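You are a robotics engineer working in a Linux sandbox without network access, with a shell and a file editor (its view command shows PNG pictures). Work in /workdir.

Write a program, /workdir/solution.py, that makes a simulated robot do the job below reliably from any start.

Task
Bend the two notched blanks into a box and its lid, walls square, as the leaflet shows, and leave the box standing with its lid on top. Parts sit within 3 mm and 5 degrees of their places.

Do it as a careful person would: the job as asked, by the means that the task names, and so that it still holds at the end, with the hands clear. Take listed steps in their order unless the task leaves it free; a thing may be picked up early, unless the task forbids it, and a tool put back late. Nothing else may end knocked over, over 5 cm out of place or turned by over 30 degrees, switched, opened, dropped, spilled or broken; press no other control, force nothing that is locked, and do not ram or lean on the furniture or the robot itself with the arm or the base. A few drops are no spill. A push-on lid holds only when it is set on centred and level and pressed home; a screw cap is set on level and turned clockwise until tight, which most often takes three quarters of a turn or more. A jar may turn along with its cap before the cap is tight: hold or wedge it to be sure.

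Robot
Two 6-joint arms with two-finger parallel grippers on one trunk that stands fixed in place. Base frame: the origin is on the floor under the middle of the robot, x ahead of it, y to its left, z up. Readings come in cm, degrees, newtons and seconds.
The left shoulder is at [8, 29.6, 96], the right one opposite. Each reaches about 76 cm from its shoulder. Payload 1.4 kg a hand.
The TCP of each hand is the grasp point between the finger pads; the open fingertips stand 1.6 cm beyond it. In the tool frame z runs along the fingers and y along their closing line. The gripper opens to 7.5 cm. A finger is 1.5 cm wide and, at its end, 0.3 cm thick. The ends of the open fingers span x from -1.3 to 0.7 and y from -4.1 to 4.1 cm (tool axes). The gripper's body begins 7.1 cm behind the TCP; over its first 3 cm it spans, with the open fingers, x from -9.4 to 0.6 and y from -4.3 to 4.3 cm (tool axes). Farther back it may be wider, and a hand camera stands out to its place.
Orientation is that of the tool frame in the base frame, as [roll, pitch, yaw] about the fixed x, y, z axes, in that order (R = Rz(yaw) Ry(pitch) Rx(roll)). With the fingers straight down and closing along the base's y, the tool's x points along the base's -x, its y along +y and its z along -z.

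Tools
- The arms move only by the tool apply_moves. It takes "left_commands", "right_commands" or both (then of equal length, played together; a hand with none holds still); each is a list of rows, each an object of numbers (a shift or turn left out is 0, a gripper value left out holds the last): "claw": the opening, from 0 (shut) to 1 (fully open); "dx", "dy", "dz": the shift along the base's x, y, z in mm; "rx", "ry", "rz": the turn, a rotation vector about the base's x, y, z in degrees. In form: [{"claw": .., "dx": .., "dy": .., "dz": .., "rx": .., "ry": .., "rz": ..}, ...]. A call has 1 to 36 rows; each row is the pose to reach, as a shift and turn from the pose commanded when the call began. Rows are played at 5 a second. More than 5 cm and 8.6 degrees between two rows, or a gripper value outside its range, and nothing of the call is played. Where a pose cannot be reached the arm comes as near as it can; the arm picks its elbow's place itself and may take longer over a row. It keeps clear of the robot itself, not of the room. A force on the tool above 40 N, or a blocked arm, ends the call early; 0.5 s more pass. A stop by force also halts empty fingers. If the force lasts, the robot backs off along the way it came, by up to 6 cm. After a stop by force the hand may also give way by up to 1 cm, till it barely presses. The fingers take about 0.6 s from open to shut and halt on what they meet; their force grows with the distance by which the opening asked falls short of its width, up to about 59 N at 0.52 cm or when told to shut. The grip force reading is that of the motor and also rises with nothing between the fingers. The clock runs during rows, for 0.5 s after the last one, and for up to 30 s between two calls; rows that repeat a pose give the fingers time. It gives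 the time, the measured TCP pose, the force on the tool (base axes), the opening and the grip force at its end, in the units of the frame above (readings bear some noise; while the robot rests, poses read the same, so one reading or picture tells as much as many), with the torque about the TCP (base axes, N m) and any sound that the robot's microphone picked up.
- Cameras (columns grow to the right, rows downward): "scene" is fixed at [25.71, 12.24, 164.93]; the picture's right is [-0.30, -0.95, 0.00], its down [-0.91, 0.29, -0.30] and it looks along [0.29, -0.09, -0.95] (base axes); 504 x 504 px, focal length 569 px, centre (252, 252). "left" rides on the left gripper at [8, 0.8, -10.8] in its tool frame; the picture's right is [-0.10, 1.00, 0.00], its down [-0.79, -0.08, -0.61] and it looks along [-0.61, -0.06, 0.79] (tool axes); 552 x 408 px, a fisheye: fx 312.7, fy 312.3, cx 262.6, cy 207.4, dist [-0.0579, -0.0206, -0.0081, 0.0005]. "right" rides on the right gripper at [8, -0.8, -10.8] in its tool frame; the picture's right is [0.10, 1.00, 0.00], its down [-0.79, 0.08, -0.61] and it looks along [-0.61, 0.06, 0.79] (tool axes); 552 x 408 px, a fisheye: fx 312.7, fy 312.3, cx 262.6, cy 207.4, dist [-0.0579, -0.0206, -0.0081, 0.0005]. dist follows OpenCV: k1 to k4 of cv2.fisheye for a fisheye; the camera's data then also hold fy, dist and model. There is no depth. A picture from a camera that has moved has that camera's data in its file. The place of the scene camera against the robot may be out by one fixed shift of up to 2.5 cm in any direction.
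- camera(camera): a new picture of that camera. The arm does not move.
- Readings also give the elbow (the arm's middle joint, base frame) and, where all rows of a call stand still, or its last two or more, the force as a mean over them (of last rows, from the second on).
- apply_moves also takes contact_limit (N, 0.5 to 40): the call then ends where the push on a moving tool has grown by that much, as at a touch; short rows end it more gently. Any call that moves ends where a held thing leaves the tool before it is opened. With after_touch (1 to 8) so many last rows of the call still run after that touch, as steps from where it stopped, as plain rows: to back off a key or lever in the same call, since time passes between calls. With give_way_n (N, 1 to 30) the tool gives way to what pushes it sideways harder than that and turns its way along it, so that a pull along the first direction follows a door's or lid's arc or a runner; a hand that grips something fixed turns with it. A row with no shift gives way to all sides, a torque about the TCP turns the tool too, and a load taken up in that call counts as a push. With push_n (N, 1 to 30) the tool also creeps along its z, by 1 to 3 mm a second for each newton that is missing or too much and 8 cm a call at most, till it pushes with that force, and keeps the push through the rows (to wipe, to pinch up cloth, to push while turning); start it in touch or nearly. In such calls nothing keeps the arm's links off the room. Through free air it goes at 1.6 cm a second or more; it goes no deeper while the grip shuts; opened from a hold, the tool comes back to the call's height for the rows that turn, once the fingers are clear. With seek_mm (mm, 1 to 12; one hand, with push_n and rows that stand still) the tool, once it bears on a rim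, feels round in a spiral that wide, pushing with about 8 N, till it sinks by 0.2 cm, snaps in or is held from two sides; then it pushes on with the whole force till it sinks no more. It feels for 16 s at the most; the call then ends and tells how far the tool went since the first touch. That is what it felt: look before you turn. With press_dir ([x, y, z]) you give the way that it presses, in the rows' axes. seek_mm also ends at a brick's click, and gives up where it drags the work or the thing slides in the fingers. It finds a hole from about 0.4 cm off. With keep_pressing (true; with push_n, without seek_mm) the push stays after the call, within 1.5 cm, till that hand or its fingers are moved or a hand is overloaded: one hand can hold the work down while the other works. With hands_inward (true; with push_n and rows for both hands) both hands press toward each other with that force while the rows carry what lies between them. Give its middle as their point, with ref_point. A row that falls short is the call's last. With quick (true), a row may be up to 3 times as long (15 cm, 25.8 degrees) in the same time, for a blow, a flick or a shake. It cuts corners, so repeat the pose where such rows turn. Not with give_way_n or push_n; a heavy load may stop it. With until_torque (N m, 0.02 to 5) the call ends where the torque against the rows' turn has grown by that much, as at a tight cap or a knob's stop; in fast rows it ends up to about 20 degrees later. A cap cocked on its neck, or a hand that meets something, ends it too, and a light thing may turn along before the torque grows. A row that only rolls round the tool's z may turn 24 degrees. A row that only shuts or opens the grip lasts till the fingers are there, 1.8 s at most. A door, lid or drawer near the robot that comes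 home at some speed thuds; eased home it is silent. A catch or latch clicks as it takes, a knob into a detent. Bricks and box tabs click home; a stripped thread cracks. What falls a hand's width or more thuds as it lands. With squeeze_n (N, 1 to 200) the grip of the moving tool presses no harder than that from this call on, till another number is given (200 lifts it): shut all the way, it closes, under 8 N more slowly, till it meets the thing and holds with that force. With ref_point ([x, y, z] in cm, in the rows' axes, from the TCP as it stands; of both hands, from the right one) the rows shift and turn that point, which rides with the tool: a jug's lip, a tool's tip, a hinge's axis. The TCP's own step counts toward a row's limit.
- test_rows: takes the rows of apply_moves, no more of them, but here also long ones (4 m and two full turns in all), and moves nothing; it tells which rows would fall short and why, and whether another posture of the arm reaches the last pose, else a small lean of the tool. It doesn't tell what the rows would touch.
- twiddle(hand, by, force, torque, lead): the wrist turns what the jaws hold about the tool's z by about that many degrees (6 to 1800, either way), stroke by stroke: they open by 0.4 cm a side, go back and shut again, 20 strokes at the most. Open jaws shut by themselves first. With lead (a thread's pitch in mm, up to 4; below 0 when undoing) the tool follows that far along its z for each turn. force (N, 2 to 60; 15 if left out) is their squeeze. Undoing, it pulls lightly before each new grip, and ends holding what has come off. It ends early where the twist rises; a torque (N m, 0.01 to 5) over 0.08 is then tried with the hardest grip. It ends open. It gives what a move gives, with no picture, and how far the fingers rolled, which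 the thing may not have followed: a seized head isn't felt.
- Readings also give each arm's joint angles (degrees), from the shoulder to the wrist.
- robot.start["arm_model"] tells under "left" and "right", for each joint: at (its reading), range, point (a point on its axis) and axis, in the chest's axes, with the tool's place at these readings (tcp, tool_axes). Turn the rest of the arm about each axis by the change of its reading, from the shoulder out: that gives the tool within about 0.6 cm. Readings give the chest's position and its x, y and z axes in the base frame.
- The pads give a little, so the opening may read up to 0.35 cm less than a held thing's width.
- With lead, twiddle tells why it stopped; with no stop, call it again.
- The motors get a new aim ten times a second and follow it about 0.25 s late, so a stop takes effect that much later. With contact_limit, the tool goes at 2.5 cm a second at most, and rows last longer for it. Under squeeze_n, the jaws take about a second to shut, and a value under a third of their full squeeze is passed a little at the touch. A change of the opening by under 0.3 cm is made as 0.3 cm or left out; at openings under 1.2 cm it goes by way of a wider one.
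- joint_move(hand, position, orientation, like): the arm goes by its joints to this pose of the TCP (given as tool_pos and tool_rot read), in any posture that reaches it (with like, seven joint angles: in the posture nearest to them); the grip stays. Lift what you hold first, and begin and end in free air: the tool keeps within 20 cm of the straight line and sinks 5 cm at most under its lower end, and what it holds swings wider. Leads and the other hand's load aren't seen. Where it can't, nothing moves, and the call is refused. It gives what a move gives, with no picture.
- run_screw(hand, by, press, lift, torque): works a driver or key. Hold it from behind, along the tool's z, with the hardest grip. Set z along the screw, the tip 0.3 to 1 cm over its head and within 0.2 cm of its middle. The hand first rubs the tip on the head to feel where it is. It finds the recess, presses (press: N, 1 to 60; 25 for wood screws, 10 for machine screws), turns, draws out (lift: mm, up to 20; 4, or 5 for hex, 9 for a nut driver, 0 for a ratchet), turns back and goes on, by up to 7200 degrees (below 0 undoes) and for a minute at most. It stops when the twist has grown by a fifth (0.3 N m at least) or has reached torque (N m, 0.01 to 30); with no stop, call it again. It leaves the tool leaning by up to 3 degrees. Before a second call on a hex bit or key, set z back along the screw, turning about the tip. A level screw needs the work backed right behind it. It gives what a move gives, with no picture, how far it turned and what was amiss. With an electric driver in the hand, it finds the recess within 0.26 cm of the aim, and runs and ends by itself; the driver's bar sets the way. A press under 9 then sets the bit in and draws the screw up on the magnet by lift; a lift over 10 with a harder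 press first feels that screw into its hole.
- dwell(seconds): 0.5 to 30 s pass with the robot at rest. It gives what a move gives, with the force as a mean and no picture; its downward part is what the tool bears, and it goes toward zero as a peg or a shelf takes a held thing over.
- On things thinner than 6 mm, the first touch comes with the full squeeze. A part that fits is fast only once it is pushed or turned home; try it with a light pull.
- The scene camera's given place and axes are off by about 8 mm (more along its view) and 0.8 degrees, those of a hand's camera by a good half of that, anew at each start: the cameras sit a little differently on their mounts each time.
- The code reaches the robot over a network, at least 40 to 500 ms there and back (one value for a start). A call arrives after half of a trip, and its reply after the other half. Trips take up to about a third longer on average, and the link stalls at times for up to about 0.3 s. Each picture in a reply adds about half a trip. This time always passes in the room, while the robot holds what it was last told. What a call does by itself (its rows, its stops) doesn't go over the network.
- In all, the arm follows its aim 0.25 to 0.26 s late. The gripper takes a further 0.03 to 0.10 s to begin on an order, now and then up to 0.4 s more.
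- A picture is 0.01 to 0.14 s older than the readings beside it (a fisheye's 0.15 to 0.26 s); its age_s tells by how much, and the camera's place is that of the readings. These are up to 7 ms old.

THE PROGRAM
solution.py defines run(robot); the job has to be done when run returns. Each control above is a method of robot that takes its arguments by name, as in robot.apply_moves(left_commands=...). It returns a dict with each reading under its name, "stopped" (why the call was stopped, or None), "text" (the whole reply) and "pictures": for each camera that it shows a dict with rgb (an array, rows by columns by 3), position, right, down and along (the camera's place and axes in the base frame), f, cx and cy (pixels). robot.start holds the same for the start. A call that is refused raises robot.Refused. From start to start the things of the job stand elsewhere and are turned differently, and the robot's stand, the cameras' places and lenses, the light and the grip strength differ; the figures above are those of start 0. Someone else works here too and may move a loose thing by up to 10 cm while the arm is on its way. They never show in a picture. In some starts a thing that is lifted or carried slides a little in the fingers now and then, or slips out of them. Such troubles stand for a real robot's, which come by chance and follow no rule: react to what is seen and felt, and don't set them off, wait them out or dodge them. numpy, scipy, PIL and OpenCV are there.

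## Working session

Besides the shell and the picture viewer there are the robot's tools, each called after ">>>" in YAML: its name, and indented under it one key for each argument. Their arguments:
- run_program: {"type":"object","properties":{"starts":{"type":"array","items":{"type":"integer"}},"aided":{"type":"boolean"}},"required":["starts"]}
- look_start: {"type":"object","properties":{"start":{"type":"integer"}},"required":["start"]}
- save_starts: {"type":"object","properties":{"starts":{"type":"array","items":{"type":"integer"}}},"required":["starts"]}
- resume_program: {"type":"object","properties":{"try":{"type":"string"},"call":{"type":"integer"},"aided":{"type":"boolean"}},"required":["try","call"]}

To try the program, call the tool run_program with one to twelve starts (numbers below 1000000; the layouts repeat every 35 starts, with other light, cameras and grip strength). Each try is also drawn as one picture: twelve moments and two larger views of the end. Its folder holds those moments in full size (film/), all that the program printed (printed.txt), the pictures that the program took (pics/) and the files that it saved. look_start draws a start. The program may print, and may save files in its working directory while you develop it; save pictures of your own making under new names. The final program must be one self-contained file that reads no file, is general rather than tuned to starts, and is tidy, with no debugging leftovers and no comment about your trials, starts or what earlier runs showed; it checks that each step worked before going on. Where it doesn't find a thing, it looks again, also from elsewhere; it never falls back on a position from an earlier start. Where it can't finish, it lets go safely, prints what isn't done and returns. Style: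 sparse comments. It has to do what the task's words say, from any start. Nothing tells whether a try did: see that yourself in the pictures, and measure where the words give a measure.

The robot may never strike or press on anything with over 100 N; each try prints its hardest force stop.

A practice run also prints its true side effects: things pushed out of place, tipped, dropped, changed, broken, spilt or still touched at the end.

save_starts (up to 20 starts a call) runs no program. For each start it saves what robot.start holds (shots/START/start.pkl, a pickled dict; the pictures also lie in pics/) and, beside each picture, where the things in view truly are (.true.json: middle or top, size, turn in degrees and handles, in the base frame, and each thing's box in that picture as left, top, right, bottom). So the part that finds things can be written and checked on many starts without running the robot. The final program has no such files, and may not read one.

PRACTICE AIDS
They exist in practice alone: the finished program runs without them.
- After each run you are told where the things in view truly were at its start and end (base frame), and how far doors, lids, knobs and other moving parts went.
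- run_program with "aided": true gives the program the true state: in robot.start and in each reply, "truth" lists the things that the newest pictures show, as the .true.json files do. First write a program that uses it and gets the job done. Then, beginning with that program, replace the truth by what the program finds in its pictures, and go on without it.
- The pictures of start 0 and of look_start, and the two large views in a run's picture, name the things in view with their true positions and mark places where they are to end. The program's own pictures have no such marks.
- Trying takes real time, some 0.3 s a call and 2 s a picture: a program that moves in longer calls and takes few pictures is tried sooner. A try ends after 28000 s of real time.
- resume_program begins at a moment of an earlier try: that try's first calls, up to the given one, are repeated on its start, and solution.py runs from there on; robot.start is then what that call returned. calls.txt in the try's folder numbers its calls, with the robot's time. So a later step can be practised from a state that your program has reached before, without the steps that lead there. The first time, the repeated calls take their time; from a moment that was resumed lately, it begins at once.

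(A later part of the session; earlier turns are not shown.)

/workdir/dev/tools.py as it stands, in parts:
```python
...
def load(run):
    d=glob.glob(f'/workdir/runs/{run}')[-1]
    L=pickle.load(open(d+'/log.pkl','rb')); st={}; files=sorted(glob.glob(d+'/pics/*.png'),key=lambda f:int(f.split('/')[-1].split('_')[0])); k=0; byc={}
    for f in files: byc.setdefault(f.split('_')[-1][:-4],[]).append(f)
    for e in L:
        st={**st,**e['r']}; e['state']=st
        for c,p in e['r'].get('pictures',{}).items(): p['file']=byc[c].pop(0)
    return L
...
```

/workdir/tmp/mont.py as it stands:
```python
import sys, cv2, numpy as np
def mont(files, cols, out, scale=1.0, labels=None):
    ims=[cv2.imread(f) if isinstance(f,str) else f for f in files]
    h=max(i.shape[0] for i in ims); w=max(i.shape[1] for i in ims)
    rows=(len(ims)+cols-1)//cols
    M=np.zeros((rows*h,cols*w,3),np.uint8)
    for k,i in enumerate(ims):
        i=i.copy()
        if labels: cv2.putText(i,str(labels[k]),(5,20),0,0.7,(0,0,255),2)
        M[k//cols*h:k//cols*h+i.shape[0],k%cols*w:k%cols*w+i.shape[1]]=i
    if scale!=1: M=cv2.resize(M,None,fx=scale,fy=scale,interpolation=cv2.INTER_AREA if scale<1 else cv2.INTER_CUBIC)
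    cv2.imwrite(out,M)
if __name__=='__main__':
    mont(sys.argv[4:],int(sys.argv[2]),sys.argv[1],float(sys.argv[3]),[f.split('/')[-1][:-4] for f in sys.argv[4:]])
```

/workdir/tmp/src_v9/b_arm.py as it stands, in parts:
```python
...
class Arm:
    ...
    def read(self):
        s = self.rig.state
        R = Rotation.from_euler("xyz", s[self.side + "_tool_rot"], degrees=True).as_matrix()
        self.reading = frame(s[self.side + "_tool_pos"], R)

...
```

```bash
cd /workdir; cat src/e_world.py
```

```text
# ---------------------------------------------------------------- what is where

JOINT_ERROR = vec(1.0, 1.4, 1.6, 3.0, 1.7, 2.7)
LOCAL_ERROR = vec(0.4, 0.4, 0.3, 0.1, 0.1, 0.13)


def hand_spheres(gap):
    """Centres and radii in the tool frame; the fingers come first."""
    rows = [(x, s * (gap / 2 + y), z, 0.05 * (1.5 - z)) for z in (1.5, 0.5, -0.7, -2, -3.8, -5.8) for s in (-1, 1)
            for x, y in np.linspace(*finger_corners(z), 3)]
    rows += [(x, y, -8.4, 2.0) for x in (-0.8, -4.4, -8.1) for y in (-3.3, 0, 3.3)]
    rows += [(-4.4, 0, z, 3.3) for z in (-11.5, -14.5, -17.5)]
    rows += [(1.5, 0, -12, 1.2), (4.5, 0, -12, 1.2), (8.7, 0, -11.7, 2.6)]
    return np.array(rows)[:, :3], np.array(rows)[:, 3]


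FINGERS = slice(0, 36)
TRUNK = shift(z=45.5), vec(15.7, 45, 40)


def arm_spheres(arm, q, gap, load=None):
    T, points, axes = arm.chain(q)
    centres, radii = hand_spheres(gap)
    if load is not None:
        centres, radii = np.vstack([centres, apply(load.seat, load.hull())]), np.r_[radii, np.full(64, 0.5)]
    shoulder, elbow, wrist, motor = (points[..., i, :] for i in (1, 2, 3, 4))
    links = [motor, motor + 2.2 * unit(motor - apply(T, (-4.4, 0, -16.7))), wrist, (motor + wrist) / 2]
    links += [wrist + t * (elbow - wrist) for t in (0.2, 0.4, 0.6, 0.8, 1)] + [(shoulder + elbow) / 2]
    return np.concatenate([apply(T, centres), np.stack(links, -2)], -2), np.r_[radii, 3.6, 3.6, 4.3, 3.6, 3.8, 3.8, 3.8, 4, 5, 4.5]


def apart(a, b):
    """The least distance between two sets of spheres, for each set in the stack `a`."""
    d = cdist(a[0].reshape(-1, 3), b[0]).reshape(a[0].shape[:-1] + (-1,))
    return (d - a[1][:, None] - b[1]).min((-1, -2))


def distance(P, solids):
    d = np.full(P.shape[:-1], 99.0)
    for T, half in solids:
        q = np.abs((P - T[:3, 3]) @ T[:3, :3]) - half
        d = np.minimum(d, norm(np.maximum(q, 0)) + np.minimum(q.max(-1), 0))
    return d


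def sheet_solids(tray, but=None):
    return [(frame(c, np.stack([unit(a), unit(b), unit(np.cross(a, b))], 1)), vec(norm(a), norm(b), SHEET / 2))
            for i, (c, a, b) in enumerate(placed(tray.pose, tray.plates(tray.angles))) if i - 1 != but]


def outer_solid(tray):
    return tray.pose @ shift(z=-tray.wall / 2), vec(*tray.reach[:2], tray.wall / 2)


def block_solid(tray):
    return tray.block @ shift(z=-tray.block_height / 2 - 0.05), vec(tray.reach[0] - 0.1, tray.reach[1] - 0.1, tray.block_height / 2)


def overlap(tray, T, solids):
    """The share of the tray's core that would lie within these solids."""
    return (distance(apply(T, 0.6 * tray.hull()[::3] - 0.2 * tray.wall * UP), solids) < 0).mean(-1)


class World:
    """The parts' poses and the arms' errors, kept by one Kalman filter."""

    def __init__(self, rig):
        self.rig, self.rng = rig, np.random.default_rng(1)
        self.box, self.lid = self.trays = Tray("box", 14.0, 5.36, 3.6, 4.4), Tray("lid", 14.4, 5.85, 2.2, 3.0)
        self.slot = {rig.left: 0, rig.right: 12, self.box: 24, self.lid: 34}
        self.spread = np.diag(np.r_[JOINT_ERROR, LOCAL_ERROR, JOINT_ERROR, LOCAL_ERROR, np.ones(20)] ** 2)
        for tray in self.trays:
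            self.forget(self.part(tray, 6, 4), 0.1)
        self.baulk = self.bare = None

    @property
    def known(self):
        return [tray for tray in self.trays if tray.seat is not None]

    @property
    def bench(self):
        return np.mean([tray.block[2, 3] - tray.block_height - SHEET / 2 for tray in self.known] or [76])

    @property
    def covered(self):
        """Whether the lid lies over the box."""
        both = len(self.known) == 2 and self.lid.holder is None and self.box.holder is None
        return both and norm((self.lid.pose - self.box.pose)[:2, 3]) < 2

    def on_bench(self, tray):
        return slant(tray.pose) < 6 and apply(tray.pose, tray.hull())[:, 2].min() < self.bench + 1.2

    def load(self, arm):
        return next((tray for tray in self.trays if tray.holder is arm), None)

    def part(self, tray, first=0, count=10):
        return np.arange(count) + self.slot[tray] + first

    def forget(self, i, doubt):
        self.spread[i, :] = self.spread[:, i] = 0
        self.spread[i, i] = np.square(doubt)

    def loosen(self, tray, tilt=0.0, yaw=0.0, xy=0.0, z=0.0):
        i = self.part(tray, 0, 6)
        self.spread[i, i] += vec(tilt, tilt, yaw, xy, xy, z) ** 2

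    def place(self, tray, T, tilt, yaw, xy, z):
        tray.pose = T
        self.forget(self.part(tray, 0, 6), vec(tilt, tilt, yaw, xy, xy, z))

    def close_box(self):
        """The lid should now sit on the box, which it has drawn along; the two share their errors."""
        box, lid = self.trays
        box.pose = frame([*lid.pose[:2, 3], box.pose[2, 3]], box.pose[:3, :3])
        lid.pose = lid_seat(box.pose, box)
        self.loosen(box, yaw=3, xy=0.4)
        self.spread[self.part(lid, 0, 6), :] = self.spread[self.part(box, 0, 6), :]
        self.spread[:, self.part(lid, 0, 6)] = self.spread[:, self.part(box, 0, 6)]
        self.loosen(lid, 4, 1, 0.2, 0.7)

    def hand_over(self, tray, arm):
        """From now on the tray rides in this hand, or with None rests where it is."""
        T = tray.pose
        tray.vacated, tray.holder = tray.block, arm
        self.place(tray, T, 2, 2, 0.5, 0.5)
        for flap in LONG:
            self.swing(tray, flap, 90, 1)

    def swing(self, tray, flap, angle, doubt):
        tray.angles[flap] = np.clip(angle, 0, 92)
        self.forget(self.part(tray, 6 + flap, 1), doubt)

    def unsettle(self, arm, fresh=False):
        """Under a changing load the joints' play shifts the hand unread."""
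        i = self.part(arm, 6, 6)
        if fresh:
            arm.local = np.zeros(6)
            self.forget(i, LOCAL_ERROR)
        else:
            self.spread[i, i] += vec(0.7, 0.7, 0.7, 0.3, 0.3, 0.3) ** 2

    def flap_doubt(self, tray):
        return np.sqrt(np.diag(self.spread)[self.part(tray, 6, 4)])

    def picture(self, camera):
        return View(self.rig.robot.camera(camera=camera)["pictures"][camera])

    def view(self, arm):
        """A new picture of this hand's camera, posed in the true frame, with the robot masked out."""
        view = self.picture(arm.side)
        arm.reading = view.pose @ inv(arm.given_mount)
        d, i = between(arm.seen_at, arm.reading), self.part(arm, 6, 6)
        lasting = np.exp(-norm(d[3:]) / 12 - norm(d[:3]) / 35)
        arm.seen_at, arm.local = arm.reading, arm.local * lasting
        self.spread[i, :] *= lasting
        self.spread[:, i] *= lasting
        self.spread[i, i] += (1 - lasting ** 2) * LOCAL_ERROR ** 2
        view.pose = arm.pose @ arm.mount
        view.hide([apply(inv(arm.mount), P) for P in gripper_pieces(arm.gap)], 3)
        other = self.rig.other(arm)
        centres, radii = arm_spheres(other, other.joints, other.gap)
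        balls = centres[FINGERS.stop:, None] + radii[FINGERS.stop:, None, None] * unit(cuboid((-1, 1), (-1, 1), (-1, 1)))
        view.hide([apply(inv(view.pose), P) for P in [apply(other.pose, P) for P in gripper_pieces(other.gap)] + list(balls)], 6)
        return view

    def screens(self, tray):
        """Whatever else may hide this tray's edges."""
        plates = [p for other in self.known for p in placed(other.block, other.block_plates())]
        return plates + [p for other in self.known if other is not tray for p in placed(other.pose, other.plates(other.angles))]

    def relative(self, arm, tray):
        """How the filter's state changes the tray as this arm's hand sees it."""
        H, origin = np.zeros((10, len(self.spread))), tray.pose[:3, 3]
        H[:, self.part(tray)] = np.eye(10)
        for each, sign in [(arm, -1)] + [(tray.holder, 1)] * (tray.holder is not None):
            T, points, axes = each.chain(each.joints)
            points, axes = np.vstack([points] + [T[:3, 3]] * 3), np.vstack([axes, np.eye(3)])
            H[:6, self.part(each, 0, 9)] += sign * np.c_[axes, np.radians(np.cross(axes, origin - points))].T
            H[3:6, self.part(each, 9, 3)] += sign * np.eye(3)
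        return H

    def doubt(self, arm, tray):
        H = self.relative(arm, tray)
        return float(np.sqrt(np.trace((H @ self.spread @ H.T)[3:6, 3:6])))

    def match(self, arm, view, tray):
        """The best fit of the tray's edges to this view, within the doubt about its pose."""
        view.pose = arm.pose @ arm.mount
        H, others = self.relative(arm, tray), self.screens(tray)
        S = H @ self.spread @ H.T + 1e-6 * np.eye(10)
        fits = [fit_tray(view, tray, S, others, x) for x in [np.zeros(10)] + rough_fits(view, tray, S, others)]
        if self.flap_doubt(tray).max() > 4:
            x = swung_flaps(view, tray, max(fits).change, self.flap_doubt(tray), others)
            fits.append(fit_tray(view, tray, S, others, x, (3, 2, 2, 1.5)))
        return max(fits), H, S

    def observe(self, arm, view, tray, least=0.0):
        """Corrects the state by the tray's edges in this view; tells whether they were found."""
        fit, H, S = self.match(arm, view, tray)
        keep(side=arm.side, name=tray.name, cam=view.pose, T=tray.pose, angles=tray.angles, S=S, x=fit.change, others=self.screens(tray), share=fit.share, count=fit.count, hidden=cv2.imencode('.png', view.clear_to)[1])  # dev
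        note('  see', arm.side[0], tray.name, int(100 * fit.share), fit.count, 'chi', round(fit.change @ inv(S) @ fit.change), fit.change[:6].round(1).tolist(), (tray.angles + fit.change[6:]).round().astype(int).tolist())  # dev
        if fit.share < max(least, 0.62 if tray.angles[LONG].min() > 80 else 0.72) or fit.count < 40 or fit.change @ inv(S) @ fit.change > 80:
            return False
        gain = self.spread @ H.T @ inv(S)
        self.spread = self.spread - gain @ (S - inv(inv(S) + fit.information)) @ gain.T
        self.spread = (self.spread + self.spread.T) / 2
        d = gain @ fit.change
        for each in self.known:
            each.pose, each.angles = nudge(each.pose, d[self.part(each)]), np.minimum(each.angles + d[self.part(each, 6, 4)], 92)
        for each in self.rig.arms:
            each.offsets, each.local = each.offsets + d[self.part(each, 0, 6)], each.local + d[self.part(each, 6, 6)]
        return True

    def look(self, arm, tray):
        return self.observe(arm, self.view(arm), tray)

    def choose(self, views, tray, poses, doubts, least, merit=0.0):
        """Puts the tray at the one of these poses that fits the views (arm: view) best, if that fits well."""
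        before, merits = (tray.seat, self.spread.copy()), []
        for T in poses:
            self.place(tray, T, *doubts)
            fits = [self.match(arm, view, tray)[0] for arm, view in views.items()]
            merits.append(sum(fit.merit for fit in fits) * any(fit.share >= least for fit in fits))
        if len(merits) > 1: note('  choose', np.array(merits).round())  # dev
        if max(merits, default=0) > max(merit, 0):
            self.place(tray, poses[np.argmax(merits)], *doubts)
            if any([self.observe(arm, view, tray, least) for arm, view in views.items()]):
                return True
        tray.seat, self.spread = before
        return False

    def find(self, arm, view, tray):
        """Searches the whole view for a tray that lies on its block; tells whether it is there."""
        view.pose = arm.pose @ arm.mount
        poses = search(view, tray, self.bench + tray.block_height)
        if tray.seat is not None:
            poses = [T @ BOTH_WAYS[int(T[:3, 0] @ tray.pose[:3, 0] < 0)] for T in poses if norm((T - tray.pose)[:2, 3]) < 16]
        if tray is self.box and self.lid.seat is not None and self.lid.holder is None:
            poses = [T for T in poses if norm((T - self.lid.pose)[:2, 3]) > 3]
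        return self.choose({arm: view}, tray, poses, (0.2, 4, 2, 2), 0.78)

    def tinness(self, view, near):
        """From -1 to 1, how much bluer than the bench each pixel is."""
        ground = apply(shift(*near[:2, 3], self.bench), cuboid((-16, 4), (-14, 14), (0, 0)))
        return np.clip((np.median(sample(view.warmth, view.project(ground))) - view.warmth - 0.16) / 0.08, -1, 1)

    def filled(self, views, tray):
        """The solids that this tray cannot be in: the other tray and block, and its own block if that shows bare."""
        tops = [view.project(apply(tray.block, cuboid((-5, 5), (-1.5, 1.5), (0, 0)))) for view in views]
        bare = sum(sample(self.tinness(view, tray.block), u) @ view.shows(u, 20) for view, u in zip(views, tops)) < 0
        return [solid for other in self.known if other is not tray for solid in (block_solid(other), outer_solid(other))] + [block_solid(tray)] * int(bare)

    def fallen_poses(self, views, tray, spread, filled):
        """Likely poses of a folded tray that may have come to rest in any way, about so far from its last place."""
        rng, count, half = self.rng, 60000, vec(*tray.reach[:2], tray.wall / 2)
        last, outline = tray.pose, cuboid((-1, 1), (-1, 1), (-1, 1))
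        outline = outline[(np.abs(outline) == 1).sum(1) > 1] * half
        solids, ground = filled + [block_solid(tray)] + self.solids(self.trays), shift(*last[:2, 3], self.bench)
        tins = [self.tinness(view, last) for view in views]

        def often(share):
            return rng.random(count) < share

        T = turn(z=heading(last) + rng.normal(0, 45, count)) @ turn(y=rng.normal(0, 15, count) * often(0.4))
        T = T @ turn(x=np.where(often(0.4), rng.uniform(0, 180, count), 90 * often(0.25)))
        T = shift(*rng.normal(0, spread, (2, count)), np.abs(T[:, 2, :3]) @ half + rng.uniform(0, 5, count) * often(0.25)) @ ground @ T
        T = T[:, None]
        for reach, kept in ((9, 1500), (7, 500), (5, 200), (3, 100), (2, 50), (1, 50), (1, 50)):
            flat = T.reshape(-1, 4, 4)
            score = np.mean([rate_outlines(view, edge_maps(view, reach), tin, half, flat) for view, tin in zip(views, tins)], 0)
            P = apply(flat, outline)
            clear = np.minimum(distance(P, solids), P[..., 2] - self.bench).min(1)
            score -= 15 * np.maximum(np.abs(clear) - 0.1 * reach - 0.2, 0) + 40 * overlap(tray, flat @ shift(z=half[2]), filled)
            score = score.reshape(T.shape[:2])
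            order = np.argsort(-score.max(1))[:kept]
            best, score = T[order, score[order].argmax(1)], score[order].max(1)
            T = nudge(best[:, None], (0.03 + 0.06 * reach) * vec(9, 9, 9, 1, 1, 1) * rng.standard_normal((kept, 15000 // kept, 6)))
            T[:, 0] = best
        poses = []
        for P, s in zip(best, score):
            if s > score[0] - 4 and all(cdist(apply(P, outline), apply(Q, outline)).min(1).max() > 1 for Q in poses):
                poses.append(P)
                note('  fallen?', float(s), P[:3, 3].round(1), round(heading(P)), round(slant(P)))  # dev
        return [P @ turn(x=180 * over) @ shift(z=tray.wall / 2) for P in poses[:3] for over in (0, 1)]

    def find_fallen(self, views, more, tray, spread):
        """Searches for a tray that has left its block, also in more views from before; tells whether it is found."""
        filled = self.filled(more + list(views.values()), tray)
        poses = self.fallen_poses(more + list(views.values()), tray, spread, filled)
        if tray is self.lid and self.box.seat is not None and self.box.holder is None and self.box.rim_up:
            poses.append(lid_seat(self.box.pose, self.box))
        last = tray.pose
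        if not self.choose(views, tray, poses, (5, 4, 0.7, 0.7), 0.65):
            return False
        tray.side_known, tray.lost = False, overlap(tray, tray.pose, filled) > 0.15 and not (tray is self.lid and self.covered)
        if tray.lost:
            tray.pose = last
        return not tray.lost

    def find_baulk(self, views):
        """The front foot of the dark timber behind the blanks; tells whether it was seen."""
        x, yaw, y = np.meshgrid(np.arange(40, 80, 0.25), np.arange(-10, 10.1, 1), np.arange(-22, 30, 1.0), indexing="ij")
        x, scores = x - y * np.tan(np.radians(yaw)), []
        for view in views:
            u = [view.project(np.stack([x + dx, y, 0 * y + self.bench], -1)) for dx in (-0.7, 0.7, 4)]
            before, foot, face = (sample(np.log(view.grey + 10), v) for v in u)
            seen = np.all([view.shows(v) for v in u], 0)
            scores.append((np.clip(before - np.maximum(foot, face), 0, 1) * seen).sum(-1) / (seen.sum(-1) + 6))
        k = np.unravel_index(np.sum(scores, 0).argmax(), x.shape[:2])
        note('baulk', np.array([s[k] for s in scores]), float(x[k][22]), float(yaw[k][0]))  # dev
        if max(score[k] for score in scores) > 0.25:
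            self.baulk = shift(x[k][22] - 0.5, 0, self.bench) @ turn(z=yaw[k][0])
        return self.baulk is not None

    def find_room(self, views):
        """A map of how far each place on the bench is from anything that doesn't look like bare bench."""
        P = np.stack(np.meshgrid(np.arange(10, 70, 0.5), np.arange(-40, 50, 0.5), [self.bench], indexing="ij"), -1)[:, :, 0]
        off = distance(P, [block_solid(tray) for tray in self.known])
        bare = (off < 4) | (self.bare is not None and self.bare > 0)
        for view in views:
            u = view.project(P)
            seen = view.shows(u)
            around = seen & (off > 3) & (off < 9)
            if around.sum() > 200:
                light, warmth = np.log(sample(view.grey, u) + 10), sample(view.warmth, u)
                bare |= seen & (np.abs(light - np.median(light[around])) < 0.28) & (np.abs(warmth - np.median(warmth[around])) < 0.13)
        bare = cv2.medianBlur(bare.astype("u1"), 3)
        self.bare = cv2.distanceTransform(np.pad(bare[1:-1, 1:-1], 1), cv2.DIST_L2, 5) / 2

    def bareness(self, P):
        return sample(self.bare, (P[..., 1::-1] - (-40, 10)) * 2, 1, 0)

    def margin(self, P):
        """How far these points are from anything else on the bench."""
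        return np.minimum(self.bareness(P), distance(P, self.solids([tray for tray in self.known if tray.holder])))

    def solids(self, but=()):
        fixed = [TRUNK]
        if self.baulk is not None:
            fixed += [(self.baulk @ shift(15, 0, 4.5), vec(15, 70, 4.5)),
                      (self.baulk @ shift(1.6, 0, 9) @ turn(y=16) @ shift(10, 0, 15), vec(10, 70, 15))]
        for tray in self.known:
            fixed += [block_solid(tray)] * (tray not in but or tray.vacated is not None) + sheet_solids(tray) * (tray not in but)
        return fixed

    def room(self, spheres, touched=None, carried=None):
        """The free distance around an arm; its fingers may be at the `touched` tray."""
        P, radii = spheres
        d = np.minimum(distance(P, self.solids((touched, carried))), P[..., 2] - self.bench - np.where(radii > 1, 1.0, -0.8))
        if touched is not None and touched.holder is None:
            body = P[..., FINGERS.stop:, :]
            d[..., FINGERS.stop:] = np.minimum(d[..., FINGERS.stop:], distance(body, sheet_solids(touched) + [block_solid(touched)]))
        return (d - radii).min(-1)
```

```bash
cd /workdir; cat src/c_vision.py; cat dev/build.sh; cat tmp/v1.py | head -60; cat tmp/f3.py | head -40; ls runs 2>/dev/null | tail -3; ls -d */ | head -30
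```

```text
# ---------------------------------------------------------------- pictures

class View:
    """A picture with its lens; `pose` takes camera axes to the frame of the readings."""

    def __init__(self, picture):
        self.data = picture
        u, _, vt = np.linalg.svd(np.stack([picture[k] for k in ("right", "down", "along")], 1))
        self.pose = frame(picture["position"], u @ vt)
        rgb = picture["rgb"].astype("f4")
        self.grey = cv2.GaussianBlur(rgb.mean(2), (0, 0), 0.5)
        self.warmth = cv2.GaussianBlur(np.log((rgb[..., 0] + 8) / (rgb[..., 2] + 8)), (0, 0), 0.9)
        self.clear_to = np.full(self.grey.shape, 255, "u1")  # how far each pixel sees, in half centimetres
        if picture.get("model") == "fisheye":
            v, u = np.indices(self.grey.shape)
            self.clear_to[np.hypot(u - picture["cx"], v - picture["cy"]) > 0.88 * picture["f"]] = 0

    def pixels(self, Q):
        d = self.data
        x, y, z = Q[..., 0], Q[..., 1], Q[..., 2]
        if d.get("model") == "fisheye":
            r = np.hypot(x, y) + 1e-12
            t = np.minimum(np.arctan2(r, z), 1.35)
            k, t2 = d["dist"], t * t
            s = t * (1 + t2 * (k[0] + t2 * (k[1] + t2 * (k[2] + t2 * k[3])))) / r
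        else:
            s = 1 / np.maximum(z, 1e-3)
        return np.stack([d["cx"] + d["f"] * s * x, d["cy"] + d.get("fy", d["f"]) * s * y], -1)

    def project(self, P):
        return self.pixels(apply(inv(self.pose), P))

    def normals(self, Q, along):
        u = self.pixels(Q)
        d = unit(self.pixels(Q + 0.01 * along) - u)
        return u, np.c_[-d[:, 1], d[:, 0]]

    def hide(self, pieces, grow):
        """Marks what lies behind these convex pieces, given in camera axes, as not to be used."""
        for Q in pieces:
            Q = Q[Q[:, 2] > 0.5]
            if len(Q) > 2:
                hull, mask = cv2.convexHull(np.round(self.pixels(Q)).astype("i4")), np.full_like(self.clear_to, 255)
                cv2.fillPoly(mask, [hull], int(2 * norm(Q).min()))
                cv2.polylines(mask, [hull], True, int(2 * norm(Q).min()), 2 * grow + 1)
                self.clear_to = np.minimum(self.clear_to, mask)

    def shows(self, u, distance=120):
        return sample(self.clear_to, u, 0, 0) > 2 * distance + 1


def sample(image, u, order=1, outside=None):
    mode = dict(mode="nearest") if outside is None else dict(cval=outside)
    return map_coordinates(image, [u[..., 1], u[..., 0]], order=order, **mode)


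def peaks(strength, steps):
    """Place and height of each row's highest value, to a fraction of a step."""
    i, k = np.arange(len(strength)), np.clip(strength.argmax(1), 1, len(steps) - 2)
    a, b, c = strength[i, k - 1], strength[i, k], strength[i, k + 1]
    part = np.clip(0.5 * (a - c) / (np.minimum(a - 2 * b + c, 0) - 1e-9), -1, 1)
    return steps[k] + part * (steps[1] - steps[0]), b


def slopes(f, n, h=1e-3):
    r = f(np.zeros(n))
    return r, np.stack([(f(h * e) - r) / h for e in np.eye(n)], 1)


# ---------------------------------------------------------------- the gripper's shape

FRONT, TIP = 0.62, 1.5


def finger_outer(z):
    return 0.287 + 0.175 * (TIP - z) + 0.238 * np.maximum(0, -1.18 - z)


def finger_back(z):
    return -0.618 - 0.98 * (1.3 - z) + 0.0373 * z * z


def finger_corners(z):
    """Where a finger touches things: x and thickness at its front and at its back."""
    return (0.69, min(finger_outer(z), 2) - 0.14), (min(0.67 * z - 2.2, finger_back(z)), 0.55 - 0.16 * z)


def finger_outline(gap):
    """Points and directions along the fingers' outline, as the hand's own camera sees it."""
    points, along = [], []
    for s in (-1, 1):
        curves = ((lambda z: np.c_[FRONT + 0 * z, s * (gap / 2 + finger_outer(z)), z], np.arange(1.3, -5.1, -0.2), s),
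                  (lambda z: np.c_[finger_back(z), s * (gap / 2 + 0.034 - 0.054 * z), z], np.arange(0.9, -3, -0.2), -s))
        for curve, z, way in curves:
            points.append(curve(z))
            along.append(way * unit(curve(z + 0.01) - curve(z)))
        points.append([(FRONT, s * (gap / 2 + y), TIP) for y in (0.07, 0.09, 0.11)])
        along.append([(0, -1, 0)] * 3)
    return np.vstack(points), np.vstack(along)


def cuboid(x, y, z):
    return np.array([(a, b, c) for a in np.linspace(*x, 4) for b in np.linspace(*y, 4) for c in np.linspace(*z, 4)])


def gripper_pieces(gap):
    """Convex pieces of fingers and body in the tool frame."""
    pieces = []
    for s in (-1, 1):
        for span in ((1.6, -1.18), (-1.18, -5.3), (-5.3, -7.1)):
            pieces.append(np.array([(x, s * (gap / 2 + y), z) for z in np.linspace(*span, 4)
                                    for x, y in ((FRONT, 0), (FRONT, min(finger_outer(z), 2.5)), (finger_back(z) - 0.1, 0))]))
    return pieces + [cuboid((-9.4, 0.9), (-5, 5), (-10, -6.6))]


def find_mount(view, given, gap):
    """The camera's true pose in the tool frame, from where it sees the fingers; None if unclear."""
    P, along = finger_outline(gap)
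    Q = apply(inv(given), P)
    _, n = view.normals(Q, along @ given[:3, :3])
    grid = np.arange(-1.8, 1.81, 0.12)
    moves = np.stack(np.meshgrid(grid, grid, np.arange(-2, 2.01, 0.4)), -1).reshape(-1, 3)
    u, log = view.pixels(Q[None, ::2] - moves[:, None]), np.log(view.grey + 5)
    score = np.minimum(sample(log, u + 3 * n[::2], 0) - sample(log, u - 3 * n[::2], 0), 0.8).mean(1)
    x = np.r_[0, 0, 0, given[:3, :3] @ moves[score.argmax()]]
    prior = 1 / vec(0.3, 0.3, 0.3, 0.6, 0.6, 0.6) ** 2
    for reach in (7, 5, 3, 3, 2, 2, 2):
        T = nudge(given, x)
        u, n = view.normals(apply(inv(T), P), along @ T[:3, :3])
        steps = np.arange(-reach - 1, reach + 1.01, 0.5)
        grey = sample(view.grey, u[:, None] + n[:, None] * steps[:, None])
        off, rise = peaks(grey[:, 2:] - grey[:, :-2], steps[1:-1])
        r, J = slopes(lambda d: ((view.pixels(apply(inv(nudge(given, x + d)), P)) - u) * n).sum(1) - off, 6)
        w = 2.0 * (rise > 8) / (1 + (r / (0.25 * reach)) ** 2)
        x = x - np.linalg.solve(J.T @ (J * w[:, None]) + np.diag(prior), J.T @ (w * r) + prior * x)
    good = (np.abs(r) < 0.6) & (rise > 8)
    tips = ((np.abs(r) < 1) & (rise > 6))[P[:, 2] == TIP].reshape(2, 3).sum(1)
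    return nudge(given, x) if good.mean() > 0.55 and tips.min() >= 2 else None
#!/bin/bash
# usage: build.sh [experiment.py [RUN CALL NAME]]
cd /workdir
if [ -n "$1" ]; then cat src/[a-y]*.py dev/devlog.py $1 > solution.py; else cat src/*.py dev/devlog.py > solution.py; fi
if [ -n "$2" ]; then python3 dev/snap.py $2 $3 $4 >> solution.py; fi
cat >> solution.py <<'F'
_run = run
def run(robot): devrun(robot, _run)
F
python3 -m py_compile solution.py
import sys
exec(open('/workdir/dev/tools.py').read())
exec(open('/workdir/dev/devlog.py').read())
def at(run,call,name,L=None):
    S=pickle.load(open(f'/workdir/runs/{run}/snaps.pkl','rb')); R=Replay(L or run); R.i=call
    LOG[:]=[dict(r={})]; NOTES.clear()
    job,args=restore(R,S[call,name]); return job,args,R
def truth_after(L,i,tray):
    w=tray.name; out=[None]*4
    for e in L[i:]:
        T={t['name']:t for t in e['r'].get('truth',[])}
        for k,a in enumerate(('first end','second long','second end','first long')):
            if out[k] is None: out[k]=T.get(f'{a} {w} flap',{}).get('now')
    return out
if __name__=='__main__':
  for run in sys.argv[1:]:
    L=load(run); S=list(pickle.load(open(f'/workdir/runs/{run}/snaps.pkl','rb')))
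    for (c0,n0),(c,n) in zip(S,S[1:]):
        if n0=='press_home' and n=='survey':
            out=[]
            for sig in (2.5,12):
                job,_,R=at(run,c,n,L); tray=job.lid if job.box.formed else job.box
                for f in ENDS: job.world.swing(tray,f,88,sig)
                try: job.survey()
                except BaseException as e: out.append(repr(e)[:30])
                out.append((tray.angles[[0,2]].round().tolist(),job.world.flap_doubt(tray)[[0,2]].round(1).tolist()))
            print(run,c,tray.name,*out,truth_after(L,c,tray)[::2])
exec(open('/workdir/tmp/v1.py').read().split("if __name__")[0])
Tray.lost=False
job,args,R=at('070_start4',47,'orient'); w=job.world; b=job.box
print(can(plan_feeling,w,b),can(plan_gripping,w,b)); b.pose=b.pose@b.face(True); b.side_known=True
print(can(plan_shoving,w,b)); print('\n'.join(NOTES))
# statistics over random rests on the bench
rng=np.random.default_rng(0); from collections import Counter
C=Counter()
for lay in range(0,20):
    job=layout(lay); w=job.world; b=job.box
    for t in w.trays: t.angles[:]=90
    P=np.stack(np.meshgrid(np.arange(10,70,.5),np.arange(-40,50,.5),indexing='ij'),-1); edge=w.baulk[0,3]-33
    bare=(P[...,0]>edge)&(P[...,0]<w.baulk[0,3])&(P[...,1]>job.lid.pose[1,3]-20)
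    w.bare=cv2.distanceTransform(np.pad(bare[1:-1,1:-1].astype('u1'),1),cv2.DIST_L2,5)/2
    b.vacated=b.pose; n=0
    while n<6:
        kind=rng.choice(['up','down','side'])
        T=shift(*(b.vacated[:2,3]+rng.normal(0,7,2)))@turn(z=heading(b.vacated)+rng.normal(0,35))
        b.pose=T@(standing(w,b,kind=='up') if kind!='side' else shift(0,0,w.bench+2.7)@turn(x=90)@shift(z=1.8))
        H=apply(b.pose,b.hull())
        if distance(H,w.solids([b])+[outer_solid(job.lid)]).min()<0 or w.bareness(H).min()<.3: continue
        n+=1; b.side_known=False; story=[kind]
        for step in range(4):
            flat=slant(b.pose)<50
            if flat and not b.side_known and can(plan_feeling,w,b): b.side_known=True
            if flat and b.side_known and can(plan_gripping,w,b): story.append('grip'); break
            if not flat and can(plan_tipping,w,b): story.append('tip'); break
            try: b.pose=plan_shoving(w,b)[3]@b.pose; story.append('shove')
            except Trouble: story.append(f'STUCK'); break
        C[' '.join(story)]+=1
for k in sorted(C): print(k,C[k])
073_start12
073_start2
073_start7
__pycache__/
dev/
pics/
runs/
shots/
src/
start0/
tmp/
```

```bash
cd /workdir; cat dev/tools.py | head -90; cat dev/devlog.py | head -120
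```

```text
import sys, glob, pickle, os
sys.path[:0]=['/workdir/tmp','/workdir/dev']
from mont import mont
for f in sorted(glob.glob('/workdir/src/*.py')): exec(compile(open(f).read(),f,'exec'))
np.set_printoptions(precision=2, suppress=True, linewidth=170)
def note(*a): print(*a)
def keep(**k): pass
def load(run):
    d=glob.glob(f'/workdir/runs/{run}')[-1]
    L=pickle.load(open(d+'/log.pkl','rb')); st={}; files=sorted(glob.glob(d+'/pics/*.png'),key=lambda f:int(f.split('/')[-1].split('_')[0])); k=0; byc={}
    for f in files: byc.setdefault(f.split('_')[-1][:-4],[]).append(f)
    for e in L:
        st={**st,**e['r']}; e['state']=st
        for c,p in e['r'].get('pictures',{}).items(): p['file']=byc[c].pop(0)
    return L
def pic(e,c=None):
    p=e['r']['pictures']; p=p[c] if c else list(p.values())[0]
    if 'rgb' not in p: p['rgb']=cv2.imread(p['file'])[...,::-1].copy()
    return p
def toolpose(st,h): return frame(st[h+'_tool_pos'],Rotation.from_euler('xyz',st[h+'_tool_rot'],degrees=True).as_matrix())
def bgr(p,g=.75): return (255*(p['rgb'][...,::-1]/255.)**g).astype('u1').copy()
def draw(im,view,tray,T,angles,others=(),col=(0,0,255),k=1):
    for u in visible_edges(view,tray,T,angles,others)[2]: cv2.circle(im,tuple(np.round((u+.5)*k-.5).astype(int)),0 if k<2 else 1,col,-1)
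BOX=lambda:Tray('box',14,5.4,3.6,4.4); LID=lambda:Tray('lid',14.4,5.8,2.2,3.0)
LAY=[((47.7,13.7,18),(46.8,-4.9,2)),((45.3,11.1,1),(51.1,-10,30)),((36.3,7.1,14),(37.3,-13,-11)),((44.8,20.7,-18),(45.1,-.2,-38)),((49.8,15.5,7),(48.3,2.9,2)),((48,10.5,-5),(52.3,-5.2,10)),((41.8,8,-15),(47.5,-4.6,-12)),((51.9,5.7,-17),(47.5,-13.7,2)),((47.1,12,-14),(47.8,-7.7,-14)),((48,22,26),(51.9,-1.2,12)),((53.5,1.7,23),(45.7,-14.2,0)),((41.5,-.4,-16),(42.9,-14.8,26)),((43.8,10.4,11),(45,-3,-10)),((43.6,16.8,3),(44.7,3.5,-37)),((47.8,14.6,-32),(45.9,-8.8,33)),((41.4,18.3,-36),(40.8,2.2,-3)),((44.5,.6,18),(44.5,-16,24)),((36.4,9.2,-21),(32.1,-11.8,-38)),((41.4,14.6,-21),(47.5,-.8,-19)),((43.5,17,-20),(42.6,-4.5,26)),
 ((51,24,-35),(53,0,30)),((52,23,35),(52,-17,35))]
def fake(lay,gap=2.5):
    class R: Refused=KeyError; start=pickle.load(open('/workdir/shots/14/start.pkl','rb'))
    job=Job(R); w=job.world
    for t,p in zip(w.trays,lay): t.pose=shift(p[0],p[1],76+t.block_height)@turn(z=p[2]); pass
    w.baulk=shift(max(t.pose[0,3]+11 for t in w.trays)+gap,0,76)
    for a in job.rig.arms: a.mount=a.given_mount=inv(a.reading)@View(R.start['pictures'][a.side]).pose
    return job
BAULK=[(63.0,2.5),(62.2,2.0),(51.5,1.5),(62.0,0.0),(66.4,-0.5),(69.4,0.0),(57.9,2.5),(68.4,-2.0),(65.8,-1.5),(62.2,0.0),(69.2,-1.0),(59.6,-0.5),(57.0,3.5),(62.5,0.5),(64,2.0),(58.2,-2.0),(63.2,3.0),(50,0.0),(58.7,-2.5),(56.6,-0.5),(66,0),(64,0)]
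def layout(k):
    job=fake(LAY[k]); job.world.baulk=shift(BAULK[k][0],0,76)@turn(z=BAULK[k][1]); return job
def sheet(run,idx,cols=3,k=1,crop=None,scale=1,out='/workdir/tmp/m.png'):
    L=load(run) if isinstance(run,str) else run; ims=[]
    for i in idx:
        p=pic(L[i]); v=View(p); im=cv2.resize(bgr(p),None,fx=k,fy=k,interpolation=cv2.INTER_CUBIC)
        for K in L[i].get('keep',[]):
            v.pose=K['cam']; h=cv2.imdecode(K['hidden'],0); v.clear_to=h if h.max()>1 else 255-255*h; t=BOX() if K['name']=='box' else LID()
            draw(im,v,t,nudge(K['T'],K['x']),K['angles']+K['x'][6:],K['others'],k=k)
        if crop: im=im[crop[0]*k:crop[1]*k,crop[2]*k:crop[3]*k]
        ims.append(im)
    mont(ims,cols,out,scale,[str(i) for i in idx])
class Done(BaseException): pass
class Replay:
    """Feeds a logged run's replies back; raises Done after call `upto`."""
    class Refused(Exception): pass
    def __init__(s,run,upto=10**9):
        s.L=load(run) if isinstance(run,str) else run; s.i=0; s.upto=upto; s.start=s.L[0]['r']
    def __getattr__(s,n):
        def f(**kw):
            s.i+=1
            if s.i>s.upto or s.i>=len(s.L): raise Done
            e=s.L[s.i]; assert e['name']==n,(s.i,e['name'],n)
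            if e['r'].get('pictures'): pic(e)
            return e['r']
        return f
def replay(run,upto):
    """Runs that run's own solution.py up to a call; gives its globals and the frames' locals."""
    G={}; exec(compile(open(glob.glob(f'/workdir/runs/{run}')[-1]+'/solution.py').read(),'sol','exec'),G)
    try: G['_run'](G['Proxy'](Replay(run,upto)))
    except BaseException as e:
        tb=e.__traceback__; F={}
        while tb: F[tb.tb_frame.f_code.co_name]=tb.tb_frame.f_locals; tb=tb.tb_next
        if not isinstance(e,Done): print('ended by',repr(e))
        return G,F


# ---- development only
import pickle, traceback
np.set_printoptions(precision=2, suppress=True, linewidth=170)
LOG=[]; NOTES=[]
def note(*a):
    s=' '.join(f'{x:.2f}' if isinstance(x,float) else str(x) for x in a); NOTES.append(f'[{len(LOG)-1}] '+s)
def keep(**k): LOG[-1].setdefault('keep',[]).append(k)
def _strip(r): return {k:({c:{a:b for a,b in p.items() if a!='rgb'} for c,p in v.items()} if k=='pictures' else v) for k,v in r.items()}
class Proxy:
    def __init__(s,r): s._r=r; s.start=r.start; s.Refused=r.Refused; LOG.append(dict(name='start',kw={},r=_strip(r.start)))
    def __getattr__(s,n):
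        def f(**kw):
            if len(LOG)>globals().get('CAP',1100): raise RuntimeError('cap')
            r=getattr(s._r,n)(**kw); LOG.append(dict(name=n,kw=kw,r=_strip(r)))
            if r.get('stopped'): note('STOPPED',r['stopped'][:150])
            for k in r:
                if 'out of reach' in k or 'sound' in k or 'hear' in k: note('!!',k,r[k])
            return r
        return f
def truth(name):
    for t in LOG[-1]['r'].get('truth',[]):
        if t['name']==name: return t
def flaps(w):
    return [ (truth(f'{a} {w} flap') or {}).get('now') for a in('first long','second long','first end','second end')]
def devrun(robot,f):
    try: f(Proxy(robot))
    except Exception: NOTES.append(traceback.format_exc()); print(traceback.format_exc()[-150:])
    pickle.dump(LOG,open('log.pkl','wb')); open('notes.txt','w').write('\n'.join(NOTES)+'\n')
def told(tray):
    for e in LOG[::-1]:
        if 'truth' in e['r']: break
    T={t['name']:t for t in e['r'].get('truth',[])}
    if not T: return ''
    w=tray.name; b=T.get('wide box blank' if w=='box' else 'narrow lid blank',{}); k=T.get(w+' forming block',{})
    return ' '.join(str(v) for v in([T.get(f'{a} {w} flap',{}).get('now') for a in('first end','second long','second end','first long')],b.get('centre'),b.get('yaw'),b.get('tilt'),k.get('centre'))).replace(',','').replace('None','-')
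def resumed(robot):
    job=Job(robot)
    for a in job.rig.arms:
        q=np.delete(robot.start[a.side+'_joint angles'],2)
        a.first=np.eye(4); a.first=inv(a.chain(q)[0])@a.reading
    return job
import io, base64, zlib
SNAPS={}
def _dump(o,robot):
    class P(pickle.Pickler):
        def persistent_id(s,x):
            if x is robot: return 'robot'
            if x is robot.Refused: return 'Refused'
            if isinstance(x,type) and globals().get(x.__name__) is x: return 'g:'+x.__name__
            if isinstance(x,np.ndarray) and x.ndim==3 and x.dtype=='u1': return 'none'
    b=io.BytesIO(); P(b).dump(o); return zlib.compress(b.getvalue(),1)
def restore(robot,data=None):
    class U(pickle.Unpickler):
        def persistent_load(s,k): return robot if k=='robot' else robot.Refused if k=='Refused' else None if k=='none' else globals()[k[2:]]
    return U(io.BytesIO(zlib.decompress(data or base64.b64decode(SNAP)))).load()
def _snapped(name):
    f=getattr(Job,name)
    def g(self,*a):
        try: SNAPS.setdefault((len(LOG)-1,name),_dump((self,a),self.rig.robot))
        except Exception as e: note('nosnap',name,e)
        return f(self,*a)
    setattr(Job,name,g)
for _n in 'form fold stroke press_home squeeze slew pick turn_over cover survey set_down assemble work orient'.split():
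    if hasattr(Job,_n): _snapped(_n)
_devrun=devrun
def devrun(robot,f):
    _devrun(robot,f); pickle.dump(SNAPS,open('snaps.pkl','wb'))
```

```bash
cd /workdir; ls runs/073_start7 | head; tail -n 90 runs/073_start7/notes.txt 2>/dev/null | cut -c1-230 | grep -v " see " | tail -50
```

```text
calls.txt
film
film.png
log.pkl
notes.txt
pics
printed.txt
snaps.pkl
solution.py
[1011]   fallen? 4.30 [48.9 29.9 82.3] -52 58
[1011]   fallen? 4.25 [53.  37.2 82.4] 18 83
[1011]   fallen? 4.23 [48.6 29.4 82.2] -45 69
[1011]   fallen? 4.17 [45.8 27.8 80.9] -43 79
[1011]   fallen? 4.07 [48.7 29.3 81.2] -46 24
[1011]   fallen? 4.05 [40.7 27.8 80.5] 178 74
[1011]   fallen? 3.99 [54.5 37.4 79. ] -145 9
[1011]   fallen? 3.78 [48.3 28.9 81.3] -51 25
[1011]   fallen? 3.73 [48.2 29.1 80.8] -45 84
[1011]   choose [ 0.  0.  0.  0. -0. -0.]
[1015]   fallen? 9.81 [53.2 48.9 81.6] -89 36
[1015]   fallen? 9.66 [48.5 50.3 80.4] 7 34
[1015]   fallen? 9.44 [48.2 49.7 81.3] -112 32
[1015]   fallen? 8.98 [45.2 36.5 81.4] -114 33
[1015]   fallen? 8.65 [54.2 48.4 81.2] -37 33
[1015]   fallen? 8.65 [47.3 50.3 80.5] 14 36
[1015]   fallen? 8.38 [44.  37.2 81.3] -112 32
[1015]   fallen? 8.29 [43.5 33.1 82.7] -114 88
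[1015]   fallen? 8.06 [43.9 33.7 82.3] -110 89
[1015]   fallen? 7.38 [44.8 34.6 81.6] 17 67
[1015]   fallen? 7.37 [42.9 51.6 80. ] -170 36
[1015]   fallen? 7.37 [45.5 32.7 82.4] -94 85
[1015]   fallen? 7.19 [44.5 34.3 81.3] -111 30
[1015]   fallen? 7.18 [43.3 32.4 82.8] -115 43
[1015]   fallen? 7.12 [44.7 34.9 81. ] -110 26
[1015]   fallen? 7.02 [43.9 44.5 83. ] -117 57
[1015]   fallen? 6.88 [49.3 33.5 82.1] -85 34
[1015]   fallen? 6.88 [43.3 35.2 82. ] -113 71
[1015]   fallen? 6.86 [55.4 46.1 81.2] -39 61
[1015]   fallen? 6.85 [60.6 44.  82.2] -112 86
[1015]   fallen? 6.67 [48.5 35.3 80.1] -25 63
[1015]   fallen? 6.66 [49.4 34.2 81.5] -79 33
[1015]   fallen? 6.59 [49.8 36.  79.5] -24 66
[1015]   fallen? 6.59 [48.2 35.8 79.9] -20 63
[1015]   fallen? 6.47 [48.9 34.7 81.5] -83 33
[1015]   fallen? 6.45 [50.1 36.4 79.4] -14 18
[1015]   fallen? 6.43 [46.3 34.2 81.4] 1 68
[1015]   fallen? 6.39 [46.  33.8 81.6] -44 60
[1015]   fallen? 6.33 [45.1 35.4 80.5] -106 23
[1015]   fallen? 6.16 [42.7 40.2 79.6] 166 33
[1015]   fallen? 6.05 [45.3 37.7 79.7] -15 67
[1015]   fallen? 5.98 [49.2 46.1 80.6] -173 50
[1015]   fallen? 5.93 [38.7 36.2 82.1] -114 89
[1015]   choose [ 0.  0.  0.  0.  0. -0.]
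[1019] box [28.93 25.74 80.86] -89.89 [90. 90. 90. 90.]
[1019] lid [ 48.01 -13.03  79.3 ] 6.66 [90. 89. 90. 90.]
[1019]   lid on? -5.16 0.50 [89.3 89.8 93.1 90.4] [48.6 -13.1 79.2] 7.0 179 [48.7 -13.1 77.5]
[1019]   cheapest tip the box over 5.10
[1019]   cheapest tip the box over 5.10
[1024] TROUBLE lost sight of the box [90.8 70.9 90.3 70.1] [29.4 24.8 87.8] 56.0 40 [50.4 6.8 78.2] | [- 89.8 93.1 90.4] [48.6 -13.1 79.2] 7.0 179 [48.7 -13.1 77.5]
```

```bash
cd /workdir; grep -v " see \|fallen?\|lift \|    . at \|  choose" runs/073_start7/notes.txt | awk -F'[][]' '$2>=880' | cut -c1-220 | head -50; cat > tmp/g1.py <<'E'
exec(open('/workdir/dev/tools.py').read())
L=load(sys.argv[1]); a,b=int(sys.argv[2]),int(sys.argv[3])
for i in range(a,b):
    e=L[i]; r=e['r']; s=e['state']
    if e['name']=='camera': continue
    kw=e['kw']; side='left' if 'left_commands' in kw else 'right'
    T={t['name']:t for t in r.get('truth',[])}
    print(i,e['name'][:5],side[0],len(kw.get(side+'_commands',[])),(kw.get(side+'_commands') or [{}])[-1].get('claw'),kw.get('squeeze_n'),np.round(s[side+'_tool_pos'],1),s[side+'_finger_gap'],s[side+'_finger_force'],s[side+'_force'],(r.get('stopped') or '')[:30],[T.get(f'{a} box flap',{}).get('now') for a in ('first long','second long')],T.get('wide box blank',{}).get('centre'),T.get('wide box blank',{}).get('tilt'))
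E
```

```text
[882] box [47.84 20.12 76.19] -15.29 [90. 92. 90. 92.]
[882] lid [ 47.98 -13.07  79.34] 6.64 [89. 89. 90. 90.]
[882]   lid on? -0.45 0.48 [89.3 89.8 93.1 90.4] [48.6 -13.1 79.2] 7.0 179 [48.7 -13.1 77.5]
[882]   cheapest reach the box 0.17
[882]   cheapest set the box down 1.32
[890]   grasp 530 8.90 [ 0.47 -0.43  1.25] [90.8 94.5 90.3 94.8] [48.6 20.1 76.1] -15.0 0 [50.4 6.8 78.2]
[901]   picked 0.80 1.48 [-1.86  0.36 -1.  ] [90.8 94.7 90.3 95.0] [48.8 20.0 81.8] -15.0 0 [50.4 6.8 78.2]
[901]   cheapest set the box down 0.46
[916]   landed [ 3.68 -0.95  9.83] [ 0.2   0.28  0.31  0.07  0.07 -1.38] [90.8 94.9 90.3 95.2] [48.9 20.2 76.0] -14.0 0 [50.4 6.8 78.2]
[919]   set down [48.06 20.27 76.15] -14.15 [90.8 94.9 90.3 95.2] [48.9 20.2 76.0] -14.0 0 [50.4 6.8 78.2]
[919] TROUBLE no clear way to carry the lid to the box [90.8 94.9 90.3 95.2] [48.9 20.2 76.0] -14.0 0 [50.4 6.8 78.2] | [89.3 89.8 93.1 90.4] [48.6 -13.1 79.2] 7.0 179 [48.7 -13.1 77.5]
[929] box [48.05 20.27 76.21] -14.45 [90. 92. 90. 92.]
[929] lid [ 47.98 -13.06  79.35] 6.66 [89. 89. 90. 90.]
[929]   lid on? -0.46 0.48 [89.3 89.8 93.1 90.4] [48.6 -13.1 79.2] 7.0 179 [48.7 -13.1 77.5]
[929]   cheapest reach the box 0.14
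[929]   cheapest set the box down 1.34
[939]   grasp 530 10.60 [ 0.05 -0.02  0.22] [90.8 94.9 90.3 95.2] [48.9 20.1 76.1] -14.0 0 [50.4 6.8 78.2]
[945] STOPPED stopped in row 4 (left hand): the held thing left the tool; the commanded pose is now the measured one
[993] TROUBLE the box slipped in the left hand [90.8 75.0 90.3 75.9] [48.5 20.0 82.6] -15.0 0 [50.4 6.8 78.2] | [89.3 89.8 93.1 90.4] [48.6 -13.1 79.2] 7.0 179 [48.7 -13.1 77.5]
[1019] box [28.93 25.74 80.86] -89.89 [90. 90. 90. 90.]
[1019] lid [ 48.01 -13.03  79.3 ] 6.66 [90. 89. 90. 90.]
[1019]   lid on? -5.16 0.50 [89.3 89.8 93.1 90.4] [48.6 -13.1 79.2] 7.0 179 [48.7 -13.1 77.5]
[1019]   cheapest tip the box over 5.10
[1019]   cheapest tip the box over 5.10
[1024] TROUBLE lost sight of the box [90.8 70.9 90.3 70.1] [29.4 24.8 87.8] 56.0 40 [50.4 6.8 78.2] | [- 89.8 93.1 90.4] [48.6 -13.1 79.2] 7.0 179 [48.7 -13.1 77.5]
```

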